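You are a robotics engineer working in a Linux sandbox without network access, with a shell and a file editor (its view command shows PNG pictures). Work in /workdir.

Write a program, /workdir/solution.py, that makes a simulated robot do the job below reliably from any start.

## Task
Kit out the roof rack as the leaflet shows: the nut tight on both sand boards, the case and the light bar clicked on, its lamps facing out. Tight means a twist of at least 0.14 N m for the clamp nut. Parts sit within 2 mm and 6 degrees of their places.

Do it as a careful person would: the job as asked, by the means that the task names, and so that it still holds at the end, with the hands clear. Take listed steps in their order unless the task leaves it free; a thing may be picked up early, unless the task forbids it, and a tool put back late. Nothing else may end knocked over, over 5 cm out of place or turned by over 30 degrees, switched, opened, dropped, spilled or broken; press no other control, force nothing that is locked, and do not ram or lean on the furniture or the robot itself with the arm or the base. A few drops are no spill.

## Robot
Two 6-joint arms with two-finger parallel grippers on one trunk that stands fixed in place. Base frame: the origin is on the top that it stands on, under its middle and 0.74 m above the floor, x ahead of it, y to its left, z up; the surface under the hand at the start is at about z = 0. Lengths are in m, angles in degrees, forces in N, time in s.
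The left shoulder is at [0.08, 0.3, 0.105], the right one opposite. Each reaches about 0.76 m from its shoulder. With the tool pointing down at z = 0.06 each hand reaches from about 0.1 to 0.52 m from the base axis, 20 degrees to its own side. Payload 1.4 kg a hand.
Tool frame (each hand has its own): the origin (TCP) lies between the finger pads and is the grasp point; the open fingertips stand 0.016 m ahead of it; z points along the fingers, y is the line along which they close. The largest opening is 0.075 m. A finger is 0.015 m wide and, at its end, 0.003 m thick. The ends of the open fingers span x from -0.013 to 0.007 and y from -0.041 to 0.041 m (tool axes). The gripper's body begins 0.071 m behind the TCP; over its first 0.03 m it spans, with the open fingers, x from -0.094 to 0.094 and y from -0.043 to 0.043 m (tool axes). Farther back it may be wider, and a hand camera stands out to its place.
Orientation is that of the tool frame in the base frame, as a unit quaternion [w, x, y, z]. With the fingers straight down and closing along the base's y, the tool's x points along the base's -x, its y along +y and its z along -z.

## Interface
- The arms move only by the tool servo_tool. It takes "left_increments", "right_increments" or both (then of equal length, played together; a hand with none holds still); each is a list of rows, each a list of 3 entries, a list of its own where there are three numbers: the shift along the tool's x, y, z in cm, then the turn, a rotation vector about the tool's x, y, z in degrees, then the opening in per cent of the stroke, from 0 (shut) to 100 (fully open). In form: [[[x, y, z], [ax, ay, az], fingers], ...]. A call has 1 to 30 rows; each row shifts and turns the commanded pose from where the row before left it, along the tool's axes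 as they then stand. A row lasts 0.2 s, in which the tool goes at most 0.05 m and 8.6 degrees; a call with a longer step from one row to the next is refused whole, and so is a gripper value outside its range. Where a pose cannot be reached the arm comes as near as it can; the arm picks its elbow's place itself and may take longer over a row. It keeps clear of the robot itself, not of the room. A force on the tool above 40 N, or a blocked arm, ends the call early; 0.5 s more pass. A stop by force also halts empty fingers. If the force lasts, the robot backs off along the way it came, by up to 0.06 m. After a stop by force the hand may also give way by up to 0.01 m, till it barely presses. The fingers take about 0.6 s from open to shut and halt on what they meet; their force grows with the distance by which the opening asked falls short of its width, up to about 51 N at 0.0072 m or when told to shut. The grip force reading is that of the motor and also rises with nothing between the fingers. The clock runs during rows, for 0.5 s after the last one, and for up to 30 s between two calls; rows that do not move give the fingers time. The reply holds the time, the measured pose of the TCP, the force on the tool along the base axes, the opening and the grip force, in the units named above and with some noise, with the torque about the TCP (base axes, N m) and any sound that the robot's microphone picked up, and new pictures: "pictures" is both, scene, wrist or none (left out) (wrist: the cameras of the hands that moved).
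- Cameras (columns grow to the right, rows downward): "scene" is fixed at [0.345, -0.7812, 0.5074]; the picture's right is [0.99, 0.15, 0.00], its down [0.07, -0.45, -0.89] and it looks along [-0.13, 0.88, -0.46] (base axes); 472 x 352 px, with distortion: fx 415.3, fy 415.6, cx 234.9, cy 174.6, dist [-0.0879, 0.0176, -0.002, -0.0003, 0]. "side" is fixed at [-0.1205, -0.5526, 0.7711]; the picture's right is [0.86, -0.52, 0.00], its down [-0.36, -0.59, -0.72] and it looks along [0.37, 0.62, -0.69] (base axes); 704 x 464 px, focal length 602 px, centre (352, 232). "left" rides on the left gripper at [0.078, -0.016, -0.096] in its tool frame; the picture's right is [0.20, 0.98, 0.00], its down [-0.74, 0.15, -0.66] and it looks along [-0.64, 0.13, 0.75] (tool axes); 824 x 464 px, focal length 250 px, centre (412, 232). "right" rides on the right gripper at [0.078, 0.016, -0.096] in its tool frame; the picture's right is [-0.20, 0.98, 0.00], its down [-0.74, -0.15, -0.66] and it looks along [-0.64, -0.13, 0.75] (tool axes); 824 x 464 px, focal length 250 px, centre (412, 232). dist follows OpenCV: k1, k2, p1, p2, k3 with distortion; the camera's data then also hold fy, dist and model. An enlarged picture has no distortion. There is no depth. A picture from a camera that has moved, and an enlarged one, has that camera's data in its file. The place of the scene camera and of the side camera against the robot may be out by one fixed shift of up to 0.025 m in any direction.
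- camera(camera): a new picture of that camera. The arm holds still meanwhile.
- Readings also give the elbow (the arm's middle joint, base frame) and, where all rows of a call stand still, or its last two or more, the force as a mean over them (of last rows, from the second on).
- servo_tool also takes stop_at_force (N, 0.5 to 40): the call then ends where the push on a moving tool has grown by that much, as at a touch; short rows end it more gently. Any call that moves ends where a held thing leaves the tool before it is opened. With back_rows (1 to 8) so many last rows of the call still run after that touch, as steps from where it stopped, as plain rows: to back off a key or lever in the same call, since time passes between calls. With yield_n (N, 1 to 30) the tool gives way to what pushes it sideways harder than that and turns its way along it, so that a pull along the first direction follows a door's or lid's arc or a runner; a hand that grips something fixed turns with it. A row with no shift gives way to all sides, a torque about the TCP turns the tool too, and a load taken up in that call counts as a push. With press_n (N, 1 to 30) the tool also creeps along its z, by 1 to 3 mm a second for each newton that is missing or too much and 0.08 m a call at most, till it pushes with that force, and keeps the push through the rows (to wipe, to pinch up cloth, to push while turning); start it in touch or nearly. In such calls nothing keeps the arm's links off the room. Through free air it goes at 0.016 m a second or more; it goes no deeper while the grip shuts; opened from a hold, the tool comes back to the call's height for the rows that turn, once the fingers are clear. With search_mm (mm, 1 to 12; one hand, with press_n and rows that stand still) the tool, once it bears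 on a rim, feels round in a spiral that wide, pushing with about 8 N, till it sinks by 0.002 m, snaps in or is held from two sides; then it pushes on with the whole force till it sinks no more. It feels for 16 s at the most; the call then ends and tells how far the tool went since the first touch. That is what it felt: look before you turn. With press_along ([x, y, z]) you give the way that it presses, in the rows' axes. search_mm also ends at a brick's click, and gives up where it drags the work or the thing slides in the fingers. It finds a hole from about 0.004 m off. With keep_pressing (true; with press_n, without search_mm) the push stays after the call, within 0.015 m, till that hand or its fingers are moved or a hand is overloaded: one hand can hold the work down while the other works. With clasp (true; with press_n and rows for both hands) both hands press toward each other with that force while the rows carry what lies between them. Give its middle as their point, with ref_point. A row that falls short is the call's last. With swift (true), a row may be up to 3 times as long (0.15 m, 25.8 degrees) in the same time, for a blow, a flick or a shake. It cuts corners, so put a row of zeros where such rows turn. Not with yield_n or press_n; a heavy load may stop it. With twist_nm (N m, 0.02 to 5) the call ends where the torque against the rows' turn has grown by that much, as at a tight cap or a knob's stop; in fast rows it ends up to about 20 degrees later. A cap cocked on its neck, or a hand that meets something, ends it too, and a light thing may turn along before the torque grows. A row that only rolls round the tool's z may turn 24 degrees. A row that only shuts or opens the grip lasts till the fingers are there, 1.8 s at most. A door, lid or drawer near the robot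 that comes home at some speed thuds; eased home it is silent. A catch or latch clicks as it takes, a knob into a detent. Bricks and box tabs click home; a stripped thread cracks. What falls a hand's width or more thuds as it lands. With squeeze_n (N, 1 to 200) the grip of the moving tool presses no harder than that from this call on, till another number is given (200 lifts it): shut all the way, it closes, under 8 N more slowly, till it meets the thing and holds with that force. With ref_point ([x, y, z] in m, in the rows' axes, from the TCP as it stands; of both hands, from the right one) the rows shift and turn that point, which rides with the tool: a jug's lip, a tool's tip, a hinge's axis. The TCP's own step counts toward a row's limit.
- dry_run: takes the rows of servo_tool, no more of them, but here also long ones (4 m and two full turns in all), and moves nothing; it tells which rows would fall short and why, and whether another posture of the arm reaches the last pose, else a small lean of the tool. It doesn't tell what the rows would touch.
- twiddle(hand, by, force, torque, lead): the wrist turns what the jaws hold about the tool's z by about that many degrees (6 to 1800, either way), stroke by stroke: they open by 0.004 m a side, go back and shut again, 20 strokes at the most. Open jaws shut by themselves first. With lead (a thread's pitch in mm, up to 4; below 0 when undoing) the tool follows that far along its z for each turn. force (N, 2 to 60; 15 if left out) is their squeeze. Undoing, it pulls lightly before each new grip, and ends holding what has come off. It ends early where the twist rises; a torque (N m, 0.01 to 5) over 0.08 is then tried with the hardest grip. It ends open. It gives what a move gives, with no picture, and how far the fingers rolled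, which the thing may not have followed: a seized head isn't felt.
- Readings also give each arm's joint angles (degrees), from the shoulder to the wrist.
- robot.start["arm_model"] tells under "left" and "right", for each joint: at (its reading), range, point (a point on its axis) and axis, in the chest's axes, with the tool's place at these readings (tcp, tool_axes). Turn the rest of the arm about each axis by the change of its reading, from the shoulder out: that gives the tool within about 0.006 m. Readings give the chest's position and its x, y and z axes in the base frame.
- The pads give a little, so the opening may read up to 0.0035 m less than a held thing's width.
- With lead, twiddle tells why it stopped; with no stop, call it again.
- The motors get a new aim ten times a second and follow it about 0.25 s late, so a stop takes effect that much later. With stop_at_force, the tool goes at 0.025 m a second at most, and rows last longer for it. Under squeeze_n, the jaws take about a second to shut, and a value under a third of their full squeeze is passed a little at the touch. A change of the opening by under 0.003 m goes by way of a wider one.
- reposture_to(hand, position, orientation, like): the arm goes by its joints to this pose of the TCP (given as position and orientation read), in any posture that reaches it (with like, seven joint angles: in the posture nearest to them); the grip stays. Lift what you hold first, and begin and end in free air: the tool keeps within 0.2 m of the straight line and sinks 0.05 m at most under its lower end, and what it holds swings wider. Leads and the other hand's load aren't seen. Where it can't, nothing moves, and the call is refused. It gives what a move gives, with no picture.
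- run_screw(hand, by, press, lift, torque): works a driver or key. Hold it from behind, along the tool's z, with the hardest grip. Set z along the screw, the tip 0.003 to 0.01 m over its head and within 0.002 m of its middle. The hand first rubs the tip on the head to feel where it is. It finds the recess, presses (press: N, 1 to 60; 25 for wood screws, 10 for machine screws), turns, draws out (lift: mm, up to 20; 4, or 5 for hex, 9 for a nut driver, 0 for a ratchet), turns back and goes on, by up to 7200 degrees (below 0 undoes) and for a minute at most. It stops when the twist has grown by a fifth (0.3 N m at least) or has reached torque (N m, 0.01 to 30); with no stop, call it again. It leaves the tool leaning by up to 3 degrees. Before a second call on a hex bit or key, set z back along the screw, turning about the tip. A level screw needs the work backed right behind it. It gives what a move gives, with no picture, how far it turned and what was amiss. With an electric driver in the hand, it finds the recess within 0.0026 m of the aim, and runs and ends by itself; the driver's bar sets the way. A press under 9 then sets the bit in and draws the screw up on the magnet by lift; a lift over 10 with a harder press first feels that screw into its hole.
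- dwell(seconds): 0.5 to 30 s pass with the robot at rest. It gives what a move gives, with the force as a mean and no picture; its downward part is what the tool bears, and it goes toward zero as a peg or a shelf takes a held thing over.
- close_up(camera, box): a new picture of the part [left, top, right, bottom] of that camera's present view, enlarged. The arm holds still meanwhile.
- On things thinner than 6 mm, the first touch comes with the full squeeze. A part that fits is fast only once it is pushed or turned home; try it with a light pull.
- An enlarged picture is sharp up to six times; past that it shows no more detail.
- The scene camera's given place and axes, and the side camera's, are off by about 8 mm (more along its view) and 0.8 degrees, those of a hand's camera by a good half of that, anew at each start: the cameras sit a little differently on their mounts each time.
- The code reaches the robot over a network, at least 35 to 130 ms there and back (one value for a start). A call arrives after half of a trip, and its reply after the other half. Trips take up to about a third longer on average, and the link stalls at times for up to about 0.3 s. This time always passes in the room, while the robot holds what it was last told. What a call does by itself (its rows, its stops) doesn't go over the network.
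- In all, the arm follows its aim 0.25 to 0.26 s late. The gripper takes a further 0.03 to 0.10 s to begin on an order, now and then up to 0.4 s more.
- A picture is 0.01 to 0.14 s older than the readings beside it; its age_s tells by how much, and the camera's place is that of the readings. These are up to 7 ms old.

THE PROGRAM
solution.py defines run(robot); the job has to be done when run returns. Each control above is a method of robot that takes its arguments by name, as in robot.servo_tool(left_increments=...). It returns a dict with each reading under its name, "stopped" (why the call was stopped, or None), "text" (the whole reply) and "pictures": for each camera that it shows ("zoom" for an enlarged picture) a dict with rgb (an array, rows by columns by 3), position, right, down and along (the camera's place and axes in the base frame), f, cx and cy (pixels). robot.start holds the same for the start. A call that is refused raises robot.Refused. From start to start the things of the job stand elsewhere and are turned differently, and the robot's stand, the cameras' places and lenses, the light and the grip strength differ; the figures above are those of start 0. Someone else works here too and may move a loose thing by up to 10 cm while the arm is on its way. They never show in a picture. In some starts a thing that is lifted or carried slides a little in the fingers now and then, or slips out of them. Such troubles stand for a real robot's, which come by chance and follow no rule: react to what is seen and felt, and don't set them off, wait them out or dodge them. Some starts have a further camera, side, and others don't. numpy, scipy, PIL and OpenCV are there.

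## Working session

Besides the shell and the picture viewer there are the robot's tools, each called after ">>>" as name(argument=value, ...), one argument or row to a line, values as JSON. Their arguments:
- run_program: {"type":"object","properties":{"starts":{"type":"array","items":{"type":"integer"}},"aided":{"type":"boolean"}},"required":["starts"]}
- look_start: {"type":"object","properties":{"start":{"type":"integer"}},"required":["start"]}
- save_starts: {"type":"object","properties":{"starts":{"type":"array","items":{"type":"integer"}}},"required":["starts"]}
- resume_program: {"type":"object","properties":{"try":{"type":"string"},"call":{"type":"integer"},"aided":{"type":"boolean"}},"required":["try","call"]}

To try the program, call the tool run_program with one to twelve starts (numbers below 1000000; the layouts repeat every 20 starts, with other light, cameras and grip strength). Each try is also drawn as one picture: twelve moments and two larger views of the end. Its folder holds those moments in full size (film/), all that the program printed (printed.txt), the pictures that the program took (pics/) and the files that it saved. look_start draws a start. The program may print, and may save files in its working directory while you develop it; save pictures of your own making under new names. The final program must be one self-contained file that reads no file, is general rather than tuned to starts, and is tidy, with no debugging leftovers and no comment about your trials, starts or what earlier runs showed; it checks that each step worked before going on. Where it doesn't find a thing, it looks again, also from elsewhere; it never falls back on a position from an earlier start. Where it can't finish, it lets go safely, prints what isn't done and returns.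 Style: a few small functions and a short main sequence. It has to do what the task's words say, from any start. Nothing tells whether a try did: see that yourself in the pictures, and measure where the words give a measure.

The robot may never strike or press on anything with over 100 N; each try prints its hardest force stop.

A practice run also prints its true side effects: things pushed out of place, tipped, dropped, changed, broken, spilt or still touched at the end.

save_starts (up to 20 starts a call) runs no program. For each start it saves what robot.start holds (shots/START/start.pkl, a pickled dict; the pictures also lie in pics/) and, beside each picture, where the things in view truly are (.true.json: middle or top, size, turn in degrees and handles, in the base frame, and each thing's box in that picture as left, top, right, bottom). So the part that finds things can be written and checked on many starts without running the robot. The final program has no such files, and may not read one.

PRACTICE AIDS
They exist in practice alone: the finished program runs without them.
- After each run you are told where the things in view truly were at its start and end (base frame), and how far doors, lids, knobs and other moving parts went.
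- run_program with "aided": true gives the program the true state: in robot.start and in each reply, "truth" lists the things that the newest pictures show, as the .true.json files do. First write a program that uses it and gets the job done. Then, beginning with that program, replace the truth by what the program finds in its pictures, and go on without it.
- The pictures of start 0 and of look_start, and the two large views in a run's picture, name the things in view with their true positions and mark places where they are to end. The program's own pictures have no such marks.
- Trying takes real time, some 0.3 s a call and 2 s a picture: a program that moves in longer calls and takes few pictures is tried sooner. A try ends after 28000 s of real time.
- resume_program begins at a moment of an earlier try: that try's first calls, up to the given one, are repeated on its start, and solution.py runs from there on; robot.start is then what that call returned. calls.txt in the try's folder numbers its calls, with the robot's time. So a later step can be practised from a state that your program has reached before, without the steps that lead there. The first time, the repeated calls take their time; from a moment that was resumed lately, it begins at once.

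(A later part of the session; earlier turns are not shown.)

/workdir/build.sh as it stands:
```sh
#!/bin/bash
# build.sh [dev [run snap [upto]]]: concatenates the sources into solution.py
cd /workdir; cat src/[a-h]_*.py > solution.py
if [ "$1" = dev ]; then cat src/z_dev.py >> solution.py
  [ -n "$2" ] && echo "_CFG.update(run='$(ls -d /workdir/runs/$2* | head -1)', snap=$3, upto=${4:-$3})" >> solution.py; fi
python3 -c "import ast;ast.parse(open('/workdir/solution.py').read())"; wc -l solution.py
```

```bash
cd /workdir && cat src/g_job.py src/z_dev.py; cat part.sh replay.py lg.py
```

```text
# ----------------------------------------------------------------- looking

SURVEY = ((-15, 250, 75), (15, 280, 75), (45, 250, 75), (75, 200, 75), (45, 250, 0), (45, 250, -100),
          (15, 280, -75), (-15, 250, 0), (-15, 280, -75), (-35, 220, -110))
SWINGS = 0, 7, -7, 14, -3


def sweep(scene, swing):
    """Pictures of the whole table from both hands."""
    shots = []
    for arm in scene.arms:
        for bearing, radius, roll in SURVEY:
            travel(scene, arm, arm.polar(bearing + swing, radius, 205, roll, 15))
            shots.append(arm.shoot())
    return shots


def rack_views(scene):
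    """Pictures of the rack from near by."""
    shots = []
    for arm, roll in product(scene.arms, (-70, 0, 70)):
        T = outlook(scene, arm, scene.rack @ upright(30, -20, DECK), 130, (roll, roll / 2))
        if T is not None:
            travel(scene, arm, T)
            shots.append(arm.shoot())
    return shots


def survey(scene):
    """Finds the rack, the leaflets and the parts, and learns the joints' offsets from the rack."""
    shots = []
    for swing in SWINGS[:3]:
        shots += sweep(scene, swing)
        scene.find_rack(shots)
        if scene.rack is not None:
            break
    else:
        raise Trouble("the rack was not found")
    scene.find_leaflets(shots)
    nearer = rack_views(scene)
    scene.find_rack(nearer)
    scene.leaflets = []
    scene.find_leaflets(shots)
    scene.spot(shots + nearer, scene.parts)


def around(shape, T, margin):
    return apply(T, list(product(*(shape.bounds + [[-margin], [margin]]).T)))


def measure(scene, arm, part, spread, turns=(0,), tilt=1.5):
    """Fits a part, in any of the turns, in an enlarged picture; tells whether it is there."""
    view = arm.shoot(around(part.shape, part.pose, 2 * spread + 3)).view(scene.things(part.shape), spread < 4)
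    guesses, tilt = [part.pose @ upright(0, 0, 0, turn) for turn in turns], max(tilt, 1.5 * spread * part.fallen)
    fit = match(view, part.shape, guesses, (spread, spread, min(spread, 4), tilt, tilt, 1.5 * spread), restarts=60)
    if there := fit.share > .7 and fit.seen > .3:
        part.pose = fit.pose
    return there


def inspect(scene, part):
    """Looks at a part from near by and from aslant, each time from another side; returns the arm that sees it."""
    side, part.looks = (0, 70, -70)[part.looks % 3], part.looks + 1
    for arm in scene.arms_near(part.pose):
        aslant = (yaw_of(part.pose) + 45 - arm.bearing(part.pose)) * arm.inward
        rolls = sorted(range(-105, 106, 15), key=lambda roll: abs(wrap(roll - aslant, 90)) + abs(roll - side) / 8)
        if (T := outlook(scene, arm, raised(part.pose, part.size[2]), 90 if part.fallen else 65, rolls)) is not None:
            break
    else:
        return None
    travel(scene, arm, T)
    expected = part.pose
    scene.spot([arm.shoot()], [part])
    part.pose = levelled(expected if part.pose is None else part.pose)
    return arm if measure(scene, arm, part, 4, part.doubts) else None


def find(scene, part):
    """Makes sure where a part is, searching the table if need be; returns the arm that sees it."""
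    while part.pose is None or not (arm := inspect(scene, part)):
        if part.searches == len(SWINGS):
            raise Trouble(f"the {part.name} was not found")
        part.mistaken = [*part.mistaken, part.pose] if part.searches and part.pose is not None else []
        part.searches += 1
        part.fallen |= part.searches > 1
        shots = sweep(scene, SWINGS[-part.searches]) + rack_views(scene)
        scene.spot(shots, [other for other in scene.parts if other is part or other.pose is None])
    part.mistaken = []
    return arm


def look_at_load(scene, arm):
    """Measures how the held part sits in the fingers, where it may have slid; tells whether it is seen."""
    shape = arm.held.part.shape
    view = arm.shoot(around(shape, arm.tool @ arm.held.pose, 6)).view(scene.things(), lenient=True)
    fit = match(view, shape, [arm.tool @ arm.held.pose], (4, .7, 4, 1.5, 8, 1.5), arm.tool, restarts=120)
    if fit.share > .65:
        arm.held = arm.held._replace(pose=inv(arm.tool) @ fit.pose)
    return fit.share > .65


def look_at_place(scene, arm, place):
    """Where a place on the rack lies, as this hand sees it from here."""
    near = scene.rack @ place
    load = [(arm.held.part.shape, arm.tool @ arm.held.pose)] if arm.held else []
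    for size in (170, 400):
        view = arm.shoot(apply(near, rect(size, size, 0))).view(scene.things(RACK) + load)
        fit = match(view, RACK, [scene.rack], (4, 4, 3, 1.2, 1.2, 1.5), upright(*near[:3, 3]), restarts=30)
        if fit.share > .72:
            return fit.pose @ place
    raise Trouble("the rack is not seen")


def look_at_both(scene, arm, place):
    if not look_at_load(scene, arm):
        raise Trouble(f"the {arm.held.part.name} is not seen in the fingers")
    return look_at_place(scene, arm, place)


# ---------------------------------------------------------------- handling

STROKE_ROLL = 108


def pick(scene, part, plan):
    arm, grasp = plan.arm, levelled(part.pose) @ plan.grasp
    arm.opening = opening = widest(scene.things(part.shape), grasp, plan.width)
    part.used.append(plan)
    travel(scene, arm, backed(grasp, part.over + 8))
    for spread in (6, 2, 2):
        if not measure(scene, arm, part, spread):
            raise Trouble(f"the {part.name} is no longer there")
        aim = backed(levelled(part.pose) @ plan.grasp, part.over)
        if (off(arm.tool, aim) < (1.5, 3, 2)).all():
            break
        arm.settle(aim, 1.2)
    arm.move(arm.line(backed(aim, -part.over)), 2, arm.solve(backed(aim, (inv(arm.tool) @ aim)[2, 3]), 0))
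    arm.squeeze(part.squeeze)
    if abs(arm.width - plan.width) > 4.5:
        arm.grip(opening)
        arm.withdraw(backed(arm.tool, part.over + 8))
        raise Trouble(f"the fingers missed the {part.name}")
    arm.held, part.pose = Held(part, inv(plan.grasp), arm.width, False), None
    arm.move(arm.line(backed(arm.tool, part.over + 8)), 3)
    look_at_load(scene, arm)


def let_go(scene, arm):
    """Eases the push, opens the fingers as far as there is room, and takes the hand up."""
    arm.press(1, 4)
    held, arm.held = arm.held, None
    held.part.pose = arm.tool @ held.pose
    arm.grip(widest(scene.things(held.part.shape), arm.tool, arm.width))
    arm.withdraw(raised(arm.tool, held.part.over + 12))


def set_aside(scene, arm, goal):
    travel(scene, arm, raised(goal @ inv(arm.held.pose), 25))
    look_at_load(scene, arm)
    arm.settle(raised(goal @ inv(arm.held.pose), 7), 2)
    arm.press(3, 10)
    let_go(scene, arm)


def align(scene, arm, place):
    """Brings the held part just above the mount of a place."""
    for _ in range(4):
        above = look_at_both(scene, arm, place) @ upright(0, 0, arm.held.part.entry + 4)
        before = off(arm.tool @ arm.held.pose, above)
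        if (before > (.9, 3, 1.5)).any():
            arm.settle(above @ inv(arm.held.pose), .8)
        if (before < (3, 6, 3)).all() and (off(arm.tool @ arm.held.pose, above) < (1, 4, 1.5)).all():
            break


def seat(scene, arm, place):
    """Lowers the held part onto its mount; where it misses, lifts it and aims against the miss."""
    part, aim = arm.held.part, place
    travel(scene, arm, raised(scene.rack @ place @ inv(arm.held.pose), part.entry + 14))
    for _ in range(6):
        align(scene, arm, aim)
        for force in (5, 10, 16):
            arm.press(force, 12)
            x, y, z = (inv(look_at_both(scene, arm, place)) @ arm.tool @ arm.held.pose)[:3, 3]
            if z - part.thread < 3.5 and (arm.held.clicked or not part.clicks):
                return
            if np.hypot(x, y) > 1.6:
                break
        aim = aim @ upright(*np.clip((-x / 2, -y / 2), -1, 1))
        arm.press(1, 4)
        arm.withdraw(raised(arm.tool, part.entry + 16 - z))
    raise Trouble(f"the {part.name} does not go onto its mount")


def tighten(scene, arm, nut):
    """Runs the nut down in strokes of the wrist, until it stays at the foot of the stud and resists or slips."""
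    firm = low = 0
    hand = upright(0, 0, nut.grips[0][2] + TIP, arm.bearing(nut.pose) + STROKE_ROLL - yaw_of(nut.pose)) @ DOWN
    arm.opening = 55
    travel(scene, arm, raised(nut.pose @ hand, 22))
    foot = look_at_place(scene, arm, nut.place)[2, 3]
    for _ in range(30):
        if not measure(scene, arm, nut, 2):
            raise Trouble("the clamp nut is not on its stud")
        nut.pose = upright(*nut.pose[:3, 3], yaw_of(nut.pose))
        arm.settle(nut.pose @ hand, 1.5)
        arm.squeeze(48)
        stopped = arm.servo([np.r_[0, 0, 0, 0, 0, 2 * STROKE_ROLL / 15]] * 15, press_n=3, twist_nm=.35)
        low = low + 1 if nut.pose[2, 3] < foot + 1.5 else 0
        firm = firm + 1 if low and (stopped or arm.reply[arm.side + "_torque"][2] > .22) else 0
        arm.grip(55)
        arm.withdraw(raised(arm.tool, 26))
        if firm == 3 or low == 8:
            return
        arm.move([arm.solve(raised(nut.pose @ hand, 26))])
    raise Trouble("the clamp nut does not get tight")


def sits(scene, arm, part, place):
    """Whether a part is seen in its place on the rack."""
    before, part.pose = part.pose, (goal := look_at_place(scene, arm, place))
    there = measure(scene, arm, part, 2, tilt=5) and (off(part.pose, goal) < (2.2, 2.2, 5.5)).all()
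    part.pose = before
    return there


def mount(scene, part):
    """Takes a part to its place, or to a bare spot from which it can be taken there."""
    arm = find(scene, part)
    place = min(part.places, key=lambda place: off(part.pose, scene.rack @ place).sum())
    near = (off(part.pose, scene.rack @ place) < (5, part.thread + 3, 20)).all()
    if not near or part.clicks or not (part.thread or sits(scene, arm, part, place)):
        plan = plan_move(scene, part, [scene.rack @ place for place in part.places])
        if plan.arm is None:
            raise Trouble(f"the {part.name} is out of reach")
        pick(scene, part, plan)
        if not scene.ground(plan.goal[:3, 3]):
            return set_aside(scene, plan.arm, plan.goal)
        arm, place = plan.arm, inv(scene.rack) @ plan.goal
        seat(scene, arm, place)
        let_go(scene, arm)
    if part.thread:
        tighten(scene, arm := scene.arms_near(part.pose)[0], part)
    if not (part.clicks or sits(scene, arm, part, place)):
        part.fallen = True
        raise Trouble(f"the {part.name} does not sit in its place")
    part.pose, part.done = scene.rack @ place, True


def put_down(scene, arm):
    """Frees a hand: its load goes to a bare spot near by, or else down where it is."""
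    part, way = arm.held.part, Plan(0, arm, inv(arm.held.pose), arm.held.width, None)
    spots = (spot for rest in part.rests for spot in scene.bare_spots(part, rest, arm.tool))
    plan = best_of(islice((plan for spot in spots for plan in rated(scene, part, [way], spot, True)), 10))
    if not (plan.arm and attempt(set_aside, scene, arm, plan.goal)) and arm.held:
        arm.press(3, 30)
        let_go(scene, arm)


def attempt(step, scene, *arguments):
    try:
        step(scene, *arguments)
        return True
    except (Trouble, scene.arms[0].robot.Refused) as trouble:
        print(trouble)
        return False


def run(robot):
    scene = Scene([Arm(robot, "right"), Arm(robot, "left")])
    if any(attempt(survey, scene) for _ in range(2)):
        for part in scene.parts:
            for _ in range(10):
                if not part.done:
                    attempt(mount, scene, part)
                for arm in scene.arms:
                    if arm.held:
                        attempt(put_down, scene, arm)
            if not part.done:
                break
    for arm in scene.arms:
        attempt(cross, scene, arm, arm.polar(*PARK))
    undone = [part.name for part in scene.parts if not part.done]
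    print("Not done: " + ", ".join(undone) if undone else "The rack is kitted out.")


# ======================= development only =======================
import pickle as _pickle, time as _time, traceback as _tb, os as _os, json as _json
np.set_printoptions(precision=1, suppress=True, linewidth=220)
_CFG = {}
_DEV = dict(n=0, k=0, t0=_time.time(), view=None)


def _log(*a):
    with open('log.txt', 'a') as f:
        print(f"[{_DEV['n']}|{_time.time() - _DEV['t0']:.0f}s]", *a, file=f)


def _pack(r):
    r = dict(r)
    r['pictures'] = {k: {**p, 'rgb': cv2.imencode('.png', p['rgb'])[1]} for k, p in r.get('pictures', {}).items()}
    return r


def _unpack(r):
    r = dict(r)
    r['pictures'] = {k: {**p, 'rgb': cv2.imdecode(p['rgb'], 1)} for k, p in r.get('pictures', {}).items()}
    return r


def _read(path):
    out = []
    with open(path, 'rb') as f:
        try:
            while True: out.append(_pickle.load(f))
        except EOFError: return out


class _Done(BaseException): pass


class _Robot:
    def __init__(s, robot, replay=()):
        s.real, s.replay, s.f = robot, list(replay), open('log.pkl', 'wb')
        s.Refused = robot.Refused if robot else RuntimeError
        s.start = _unpack(s.replay.pop(0)[2]) if s.replay else robot.start
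        _pickle.dump(('start', {'n': _DEV['n']}, _pack(s.start)), s.f)

    def __getattr__(s, name):
        def call(**kw):
            _DEV['n'] += 1
            if s.replay:
                nm, _, r = s.replay.pop(0)
                if nm != name: raise RuntimeError(f'replay diverged at {_DEV["n"]}: {nm} vs {name}')
                r = _unpack(r)
            elif s.real is None: raise _Done()
            else: r = getattr(s.real, name)(**kw)
            _pickle.dump((name, kw, _pack(r)), s.f); s.f.flush()
            _DEV['reply'] = r
            extra = {k: v for k, v in kw.items() if 'increments' not in k and k not in ('camera', 'box', 'press_along')}
            if extra or r.get('stopped') or 'heard' in r['text'] or 'reach' in r['text']:
                keep = [l for l in r['text'].split('\n') if not l.startswith(('left_', 'right_', 'chest', 'time:')) and 'joints allow' not in l]
                _log('   CALL', name, extra, 't', r.get('time'), [(r[h + '_position'], r[h + '_wrist_force'], r[h + '_torque'][2], r[h + '_joint angles'][-1]) for h in ('left', 'right') if h + '_increments' in kw and name != 'dry_run'], '| stopped:', r.get('stopped'), '|', ' / '.join(keep)[:700])
            return r
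        return call


def _overlay(view, shape, T, tag):
    im = np.ascontiguousarray((255 * (view.rgb / 255.) ** .7).astype(np.uint8))
    l = Outline(view, shape, T)
    if len(l.point):
        o, suit = l.crossings(2); ok = ((np.abs(o) < 1.2) & (suit > .15)).any(1)
        for p, good in zip(l.pixel, ok):
            cv2.circle(im, tuple(int(round(c)) for c in p * 16), 20, (0, 255, 0) if good else (255, 0, 255), -1, cv2.LINE_AA, 4)
    cv2.putText(im, f"{_DEV['n']} {tag}", (5, 22), 0, .7, (255, 255, 0), 2)
    cv2.imwrite(f"ov_{_DEV['n']:04d}_{tag}.jpg", im[..., ::-1])


def _trace(name, show):
    inner = globals()[name]
    def outer(*a, **k):
        try: r = inner(*a, **k)
        except Trouble as e:
            _log('  !', name, e); raise
        show(r, *a, **k)
        return r
    globals()[name] = outer


def _keep(r, view, shape, *a, **k):
    _DEV['last'] = (view, shape, r)


def _fit(tag):
    v, shape, f = _DEV['last']; _overlay(v, shape, f.pose, tag)
    return f'{tag} share {f.share:.2f} n {f.support:.0f} seen {f.seen:.2f}'


def _brief(T): return None if T is None else twist(T)


_trace('refine', _keep); _trace('match', _keep)
_trace('measure', lambda r, sc, arm, part, *a, **k: _log('  ', _fit('measure'), _brief(_DEV['last'][2].pose), r))
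_trace('look_at_load', lambda r, sc, arm: _log('  ', _fit('load'), 'tool in part', twist(inv(arm.held.pose) @ DOWN), 'w', round(arm.width, 1)))
_trace('look_at_place', lambda r, sc, arm, place: _log('  ', _fit('rack'), twist(inv(sc.rack @ place) @ r), *(['LOAD AT', twist(inv(r) @ arm.tool @ arm.held.pose)] if arm.held else [])))
import sys as _sys
_trace('off', lambda r, T, goal: _sys._getframe(2).f_code.co_name in ('pick', 'align', 'sits') and _log('     off', twist(inv(goal) @ T)))
_trace('plan_move', lambda p, sc, part, goals: _log('PLAN', part.name, _brief(part.pose), round(p.score, 1), p.arm and (p.arm.side, twist(p.grasp @ DOWN), _brief(p.goal))))
_trace('survey', lambda r, sc: _log('SURVEY rack', _brief(sc.rack), 'sightings', [sum(s[0] is a for s in sc.sightings) for a in sc.arms], [a.offsets for a in sc.arms], [twist(T)[[0, 1, 5]] for T in sc.leaflets], *[f'\n     {p.name} {_brief(p.pose)}' for p in sc.parts]))
for _n in ('find', 'put_down', 'let_go', 'travel', 'pick', 'seat', 'sits', 'set_aside', 'inspect', 'tighten'):
    _trace(_n, lambda r, *a, _n=_n: _n in ('travel', 'let_go', 'find') or _log(' =', _n, getattr(r, 'side', r) if r is not None else ''))
_settle, _move = Arm.settle, Arm.move


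def _dev_move(arm, stations, stride=8, start=None):
    _move(arm, stations, stride, start)
    if stride < 5:
        aim = arm.pose_at(stations[-1])
        _log('       move', stride, 'miss', (arm.tool - aim)[:3, 3])


Arm.move = _dev_move
_run, _mount = run, mount


def mount(scene, part):
    state = dict(scene={k: v for k, v in vars(scene).items() if k not in ('arms', 'parts', 'sightings')},
                 sightings=[(a.side, j, T) for a, j, T in scene.sightings],
                 arms=[{k: getattr(a, k) for k in ('offsets', 'joints', 'width', 'opening', 'mount')} for a in scene.arms],
                 parts=[{k: getattr(p, k) for k in ('pose', 'done', 'mistaken', 'fallen', 'looks', 'searches')} for p in scene.parts])
    _pickle.dump(state, open(f"snap_{_DEV['n']}.pkl", 'wb'))
    _log('#### MOUNT', part.name)
    return _mount(scene, part)


def _restore(scene):
    state = _pickle.load(open(f"{_CFG['run']}/snap_{_CFG['snap']}.pkl", 'rb'))
    vars(scene).update(state['scene'])
    scene.sightings = [([a for a in scene.arms if a.side == h][0], j, T) for h, j, T in state['sightings']]
    for o, d in zip(scene.arms + scene.parts, state['arms'] + state['parts']): vars(o).update(d)


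def run(robot):
    replay = []
    if 'run' in _CFG:
        L = _read(_CFG['run'] + '/log.pkl'); first = L[0][1].get('n', 0); n = _DEV['n'] = _CFG.get('snap', 0)
        replay = L[:1] + L[1 + n - first:1 + _CFG.get('upto', n) - first]
        if n: globals()['survey'] = _restore
    try: _run(_Robot(robot, replay))
    except _Done: pass
    except Exception:
        _log(_tb.format_exc()); print(_tb.format_exc()[-600:])
    _log('END', _DEV.get('reply', {}).get('time'))
#!/bin/bash
# part.sh run from to [width]
awk -F'[][|]' -v a=$2 -v b=$3 '$2>=a && $2<=b' runs/$1*/log.txt | grep -v " move " | sed -e 's/|[0-9]*s\]/]/' -e 's/  */ /g' -e 's/| stopped: None |//' -e 's/CALL servo_tool//' -e 's/array//g' -e 's/; the commanded pose is now the measured one//g' | cut -c1-${4:-150}
"""replay.py run snap upto [python to run with the globals at the end]: replays a logged try offline in /tmp/replay"""
import sys,os,glob,shutil
out=os.environ.get('OUT','/tmp/replay');shutil.rmtree(out,ignore_errors=True);os.makedirs(out);os.chdir(out);g={}
for f in sorted(glob.glob('/workdir/src/*.py')): exec(compile(open(f).read(),os.path.basename(f),'exec'),g)
g['_CFG'].update(run=glob.glob(f'/workdir/runs/{sys.argv[1]}*')[0],snap=int(sys.argv[2]),upto=int(sys.argv[3]))
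init=g['Scene'].__init__
def keep(s,a): init(s,a);g['scene']=s
g['Scene'].__init__=keep
g['run'](None)
if len(sys.argv)>4: exec(open(sys.argv[4]).read(),g)
import pickle,cv2,numpy as np,sys,glob
def read(run):
    out=[]
    with open(glob.glob(f'/workdir/runs/{run}*/log.pkl')[0],'rb') as f:
        try:
            while True: out.append(pickle.load(f))
        except EOFError: return out[:1]+[None]*out[0][1].get('n',0)+out[1:]
def pic(e): return cv2.imdecode(list(e[2]['pictures'].values())[0]['rgb'],1)
if __name__=='__main__':
    # lg.py run cols width n n n ... : montage of overlays or raw pictures
    from dev import sheet
    L=read(sys.argv[1]);ims=[]
    for a in sys.argv[4:]:
        n=int(a.rstrip('r'));f=[] if a.endswith('r') else glob.glob(f'/workdir/runs/{sys.argv[1]}*/ov_{n:04d}_*')
        im=cv2.imread(f[-1])[...,::-1] if f else np.uint8(255*(pic(L[n])/255.)**.7)
        im=np.ascontiguousarray(im)
        if not f: cv2.putText(im,str(n),(5,22),0,.7,(255,255,0),2)
        ims.append(im)
    sheet(ims,int(sys.argv[2]),'/workdir/pics/a.png',int(sys.argv[3]))
```

```bash
cd /workdir && ls runs | tail -20; grep "MOUNT" runs/023_start61/log.txt | head; cat bench.py | head -40; df -h /workdir | tail -1; du -sh runs
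```

```text
015_start40
016_start40
017_start40
018_start40
019_start40
020_start0
021_start41
021_start42
021_start48
022_start42
023_start61
023_start62
023_start63
023_start64
023_start65
023_start66
023_start67
023_start69
024_start66
025_start0
[56|864s] #### MOUNT first sand board
[92|1017s] #### MOUNT second sand board
[122|1126s] #### MOUNT second sand board
[126|1139s] #### MOUNT second sand board
[173|1259s] #### MOUNT second sand board
[176|1269s] #### MOUNT second sand board
[179|1280s] #### MOUNT second sand board
[182|1289s] #### MOUNT second sand board
[185|1297s] #### MOUNT second sand board
[188|1306s] #### MOUNT second sand board
from devs import *
import lg
def unpack(r):
    r=dict(r);r['pictures']={k:{**p,'rgb':cv2.imdecode(p['rgb'],1)} for k,p in r.get('pictures',{}).items()};return r
class Bench:
    def __init__(s,run,snap):
        s.L=lg.read(run);d=glob.glob(f'/workdir/runs/{run}*')[0]
        class R: start=unpack(s.L[0][2])
        s.scene=Scene([Arm(R,'right'),Arm(R,'left')]);s.restore(f'{d}/snap_{snap}.pkl')
    def restore(s,f):
        st=pickle.load(open(f,'rb'));vars(s.scene).update(st['scene'])
        for o,d in zip(s.scene.arms+s.scene.parts,st['arms']+st['parts']): vars(o).update(d)
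    def shot(s,n):
        e=s.L[n];arm=[a for a in s.scene.arms if a.side==e[1]['camera']][0]
        k=n
        while k>0 and not (s.L[k] and s.L[k][0]=='servo_tool' and arm.side+'_increments' in s.L[k][1]): k-=1
        arm.take(s.L[k][2]);return arm.shot(list(unpack(e[2])['pictures'].values())[0])
def calib(make,par,free,obs,reaches=(6,6,4,3,2,2),prior=None,sig=3.):
    """obs: dict(views=[...],T,prior,spread,frame)"""
    par=dict(par);p0=dict(par);n=len(free)
    for reach in reaches:
        sh=make(par);D=[]
        for k in free:
            for e in (1e-4,-1e-4):
                s2=make({**par,k:par[k]+e})
                if s2.rows.shape==sh.rows.shape: break
            D.append((s2.rows-sh.rows)/e)
        D=np.array(D);H=np.eye(n)/sig**2;b=np.array([(p0[k]-par[k]) for k in free])/sig**2;tot=[];back=[];shares=[]
        for k,(v,s) in (prior or {}).items(): i=free.index(k);H[i,i]+=1/s**2;b[i]+=(v-par[k])/s**2
        for o in obs:
            Js=[];ms=[];ws=[];fr=o.get('frame',o['prior'])
            for v in o['views']:
                l=Outline(v,sh,o['T'])
                if not len(l.point): continue
                R=int(round(reach*max(1,v.f/500)));off,suit=l.crossings(R);j=(suit*np.exp(-.5*(off/(R*.6))**2)).argmax(1);e=np.arange(len(j));m=off[e,j]
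                Jp=((D[:,l.index,:3]*(l.out@o['T'][:3,:3])[None]).sum(2)+D[:,l.index,15])*l.gain
                Js.append(np.c_[Jp.T,l.slopes(fr)]);ms.append(m);ws.append(l.weight*suit[e,j]/(1+(m/(R*.5))**2)**2);shares.append(l.weight@((np.abs(m)<1.2)&(suit[e,j]>.15))/l.weight.sum())
            J=np.vstack(Js);m=np.concatenate(ms);w=np.concatenate(ws);A=J.T*w@J;c=J.T@(w*m)
            F=np.diag(1/np.square(o['spread']));A[n:,n:]+=F;c[n:]-=F@twist(inv(fr)@o['T']@inv(o['prior'])@fr)
            I=np.linalg.inv(A[n:,n:]);S=A[:n,n:]@I;H+=A[:n,:n]-S@A[n:,:n];b+=c[:n]-S@c[n:];tot.append(np.sqrt(w@m**2/w.sum()));back.append((o,I,c[n:],A[n:,:n],fr))
/dev/vda        252G  5.0G   77G   7% /
3.2G	runs
```

```bash
cd /workdir && grep "MOUNT" runs/023_start62/log.txt | head -4; ./part.sh 023_start62 88 135 170 | head -70
```

```text
[56|865s] #### MOUNT first sand board
[87|982s] #### MOUNT second sand board
[114|1086s] #### MOUNT clamp nut
[268|1497s] #### MOUNT light bar
[90] measure share 0.99 n 149 [280.7 254.9 12.6 -0.1 -1. 174.5] True
[90] = inspect True
[90] off [228.9 -73.6 -27.4 -0.5 -0.5 85.8]
[90] off [-228.9 73.6 -27.4 -0.5 0.6 -94.2]
[90] PLAN second sand board [280.7 254.9 12.6 -0.1 -1. 174.5] 22.3 ('left', ([ 0. , -0. , 17.2, 0. , -0. , 180. ]), ([201.9, 27.7, 40. , 0. , 0. , 88.7]))
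[92] measure share 1.00 n 138 [280.8 253.4 12.8 0.3 -1.6 174.1] True
[92] off [-0.1 2.6 -8.6 -0.5 -0.2 -1.5]
[94] measure share 0.99 n 132 [280.6 253.6 12.8 0.3 -1.4 174.4] True
[94] off [-0.1 -0.2 0.4 -0.5 0. 0.8]
[96]  {'squeeze_n': 30} t 211.7 [([0.259, 0.2648, 0.0303], [0.5, -0.1, 0.6], 0.0, 4.4)]  
[98] load share 0.97 n 100 tool in part [ 0.9 -0. 16.2 -0.2 -0.3 179.6] w 31.3
[98] = pick 
[100] load share 0.94 n 98 tool in part [ 0.8 0. 16.4 -0.7 -0.4 179.6] w 31.3
[101] rack share 0.93 n 411 [-0.6 1.4 -0.7 0.3 0.5 -0.1] LOAD AT [-1. -3.7 41.2 -1.1 0.7 0.9]
[101] off [-1. -3.7 20.2 -1.1 0.7 0.9]
[103] load share 0.89 n 92 tool in part [ 0.5 -0.2 15.9 -0.3 -0.6 179.6] w 31.3
[104] rack share 0.93 n 433 [ 0. 0.4 -0.6 0.5 0.5 0.2] LOAD AT [-0.1 1.8 21.4 -0.5 -0.4 -0.8]
[104] off [-0.1 1.8 0.4 -0.5 -0.4 -0.8]
[105] off [-0. -0.2 -0.4 -0.1 -0.2 -0.1]
[106]  {'press_n': 5} t 227.2 [([0.2006, 0.0536, 0.0574], [-0.2, -4.0, 6.9], 0.01, -26.3)]  
[107] load share 0.93 n 97 tool in part [ 0.1 -0.2 15.5 -0.2 -0.1 179.5] w 31.3
[108] rack share 0.92 n 402 [-0.5 0.3 -1. 0.3 0.6 0.2] LOAD AT [ 1.3 0.2 2. 0.2 -0.1 0.1]
[108] = seat 
[109]  {'press_n': 1} t 230.0 [([0.2004, 0.0535, 0.0574], [-0.7, -0.8, 4.1], -0.07, -26.3)]  
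[113] rack share 0.94 n 483 [ 0.7 0.8 -0.3 0.5 0.5 0.2]
[114] measure share 0.97 n 116 [200.7 29.6 40.3 -0.2 0.7 88.6] True
[114] off [ 1.1 0.4 0.7 -0.2 0.1 -0.2]
[114] = check 
[114] #### MOUNT clamp nut
[115] CALL dry_run {} t None []  every row is in reach
[118] measure share 0.81 n 83 [135.3 145.5 -0.6 0.2 0.1 0.2] True
[118] = inspect True
[118] off [-69.3 116.2 -46.6 0.2 0.1 1.5]
[118] off [ -1.9 135.3 -46.6 0.2 0. -28.5]
[118] off [ 66. 118.1 -46.6 0.3 -0. -58.5]
[118] off [116.2 69.3 -46.6 0.3 -0.1 -88.5]
[118] off [ 135.3 1.9 -46.6 0.2 -0.2 -118.5]
[118] off [ 118.1 -66. -46.6 0.2 -0.2 -148.5]
[118] off [ 69.3 -116.2 -46.6 0.2 -0.3 -178.5]
[118] off [ 1.9 -135.3 -46.6 -0.1 0.3 151.5]
[118] off [ -66. -118.1 -46.6 0. 0.3 121.5]
[118] off [-116.2 -69.3 -46.6 0.1 0.3 91.5]
[118] off [-135.3 -1.9 -46.6 0.1 0.2 61.5]
[118] off [-118.1 66. -46.6 0.2 0.2 31.5]
[118] off [-69.3 116.2 -46.6 0.2 0.1 1.5]
[118] PLAN clamp nut [135.3 145.5 -0.6 0.2 0.1 0.2] 16.5 ('left', ([ -0. , 0. , 18.7, -0. , -0. , -30. ]), ([201.9, 27.7, 46. , 0. , 0. , 28.7]))
[119] CALL dry_run {} t None []  every row is in reach
[121] measure share 0.96 n 95 [135.3 145.6 -0.7 0.2 0.1 1. ] True
[121] off [-0.8 1.1 -6.5 -0.1 0.1 0.8]
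[124] measure share 0.88 n 86 [134.8 145.2 -1. 0. -0.1 1.1] True
[124] off [ 0.2 0.1 0.7 0.1 -0.4 0.2]
[126]  {'squeeze_n': 30} t 254.2 [([0.1262, 0.1667, 0.0176], [0.1, -0.7, 0.7], 0.02, 27.8)]  
[128] load share 0.91 n 58 tool in part [ -0.2 0.1 17. -0.2 -0.2 -30. ] w 19.0
[128] = pick 
[130] load share 0.95 n 61 tool in part [ -0. 0. 16.8 -0.3 -0.2 -30. ] w 19.0
[131] rack share 0.89 n 754 [ 0.7 -0.2 -0.8 -0. -0.1 0.2] LOAD AT [-1.7 -2.7 34.7 -0.9 0. -0.8]
[131] off [-1.7 -2.7 19.7 -0.9 0. -0.8]
[135] load share 0.90 n 58 tool in part [ -0.2 0.1 17. -0.2 -0.2 -30. ] w 19.0
```

```bash
cd /workdir && timeout 500 python3 replay.py 023_start62 87 114; grep -v " move " /tmp/replay/log.txt | cut -c1-170 | head -50
```

```text
[87|1s] #### MOUNT second sand board
[90|1s]    measure share 0.99 n 149 seen 0.96 [280.7 254.9  12.6  -0.1  -1.  174.5] True
[90|1s]  = inspect left
[90|2s] PLAN second sand board [280.7 254.9  12.6  -0.1  -1.  174.5] 22.4 ('left', array([  0. ,  -0. ,  17.2,   0. ,  -0. , 180. ]), array([201.9,  27.7,  40. ,   0. ,  
[92|2s]    measure share 1.00 n 138 seen 1.00 [280.8 253.4  12.8   0.3  -1.6 174.1] True
[92|2s]      off [-0.1  2.6 -8.6 -0.5 -0.2 -1.5]
[94|3s]    measure share 0.99 n 132 seen 1.00 [280.6 253.6  12.8   0.3  -1.4 174.4] True
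[94|3s]      off [-0.1 -0.2  0.4 -0.5  0.   0.8]
[96|3s]    CALL servo_tool {'squeeze_n': 30} t 211.7 [([0.259, 0.2648, 0.0303], [0.5, -0.1, 0.6], 0.0, 4.4)] | stopped: None | 
[98|3s]    load share 0.97 n 100 seen 0.73 tool in part [  0.9  -0.   16.2  -0.2  -0.3 179.6] w 31.3
[98|3s]  = pick 
[100|3s]    load share 0.96 n 72 seen 0.53 tool in part [  0.9   0.1  16.7  -1.1  -0.3 179.7] w 31.3
[101|4s]    rack share 0.93 n 411 seen 0.37 [-0.6  1.4 -0.7  0.3  0.5 -0.1] LOAD AT [-1.1 -3.8 41.  -1.   0.9  0.8]
[101|4s]      off [-1.1 -3.8 20.  -1.   0.9  0.8]
[103|4s]    load share 0.98 n 90 seen 0.67 tool in part [  0.4  -0.1  15.9  -0.4  -0.5 179.6] w 31.3
[104|5s]    rack share 0.93 n 433 seen 0.43 [ 0.   0.4 -0.6  0.5  0.5  0.2] LOAD AT [-0.   1.8 21.4 -0.5 -0.4 -0.8]
[104|5s]      off [-0.   1.8  0.4 -0.5 -0.4 -0.8]
[105|5s]      off [ 0.1 -0.2 -0.3 -0.  -0.1 -0.1]
[106|5s]    CALL servo_tool {'press_n': 5} t 227.2 [([0.2006, 0.0536, 0.0574], [-0.2, -4.0, 6.9], 0.01, -26.3)] | stopped: None | 
[107|5s]    load share 1.00 n 60 seen 0.45 tool in part [  0.6  -0.1  15.6   0.1  -0.  179.4] w 31.3
[108|5s]    rack share 0.93 n 405 seen 0.44 [-0.5  0.3 -1.   0.3  0.6  0.2] LOAD AT [ 1.   0.2  1.9  0.3 -0.3  0.2]
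[108|5s]  = seat 
[109|5s]    CALL servo_tool {'press_n': 1} t 230.0 [([0.2004, 0.0535, 0.0574], [-0.7, -0.8, 4.1], -0.07, -26.3)] | stopped: None | 
[113|6s]    rack share 0.94 n 483 seen 0.52 [ 0.7  0.8 -0.3  0.5  0.5  0.2]
[114|6s]    measure share 0.97 n 116 seen 0.87 [200.7  29.6  40.3  -0.3   0.6  88.6] True
[114|6s]      off [ 1.1  0.4  0.7 -0.3  0.1 -0.2]
[114|6s]  = sits True
[114|6s] #### MOUNT clamp nut
[115|6s] END None
```

```bash
cd /workdir && ./build.sh dev
```

```text
1507 solution.py
```

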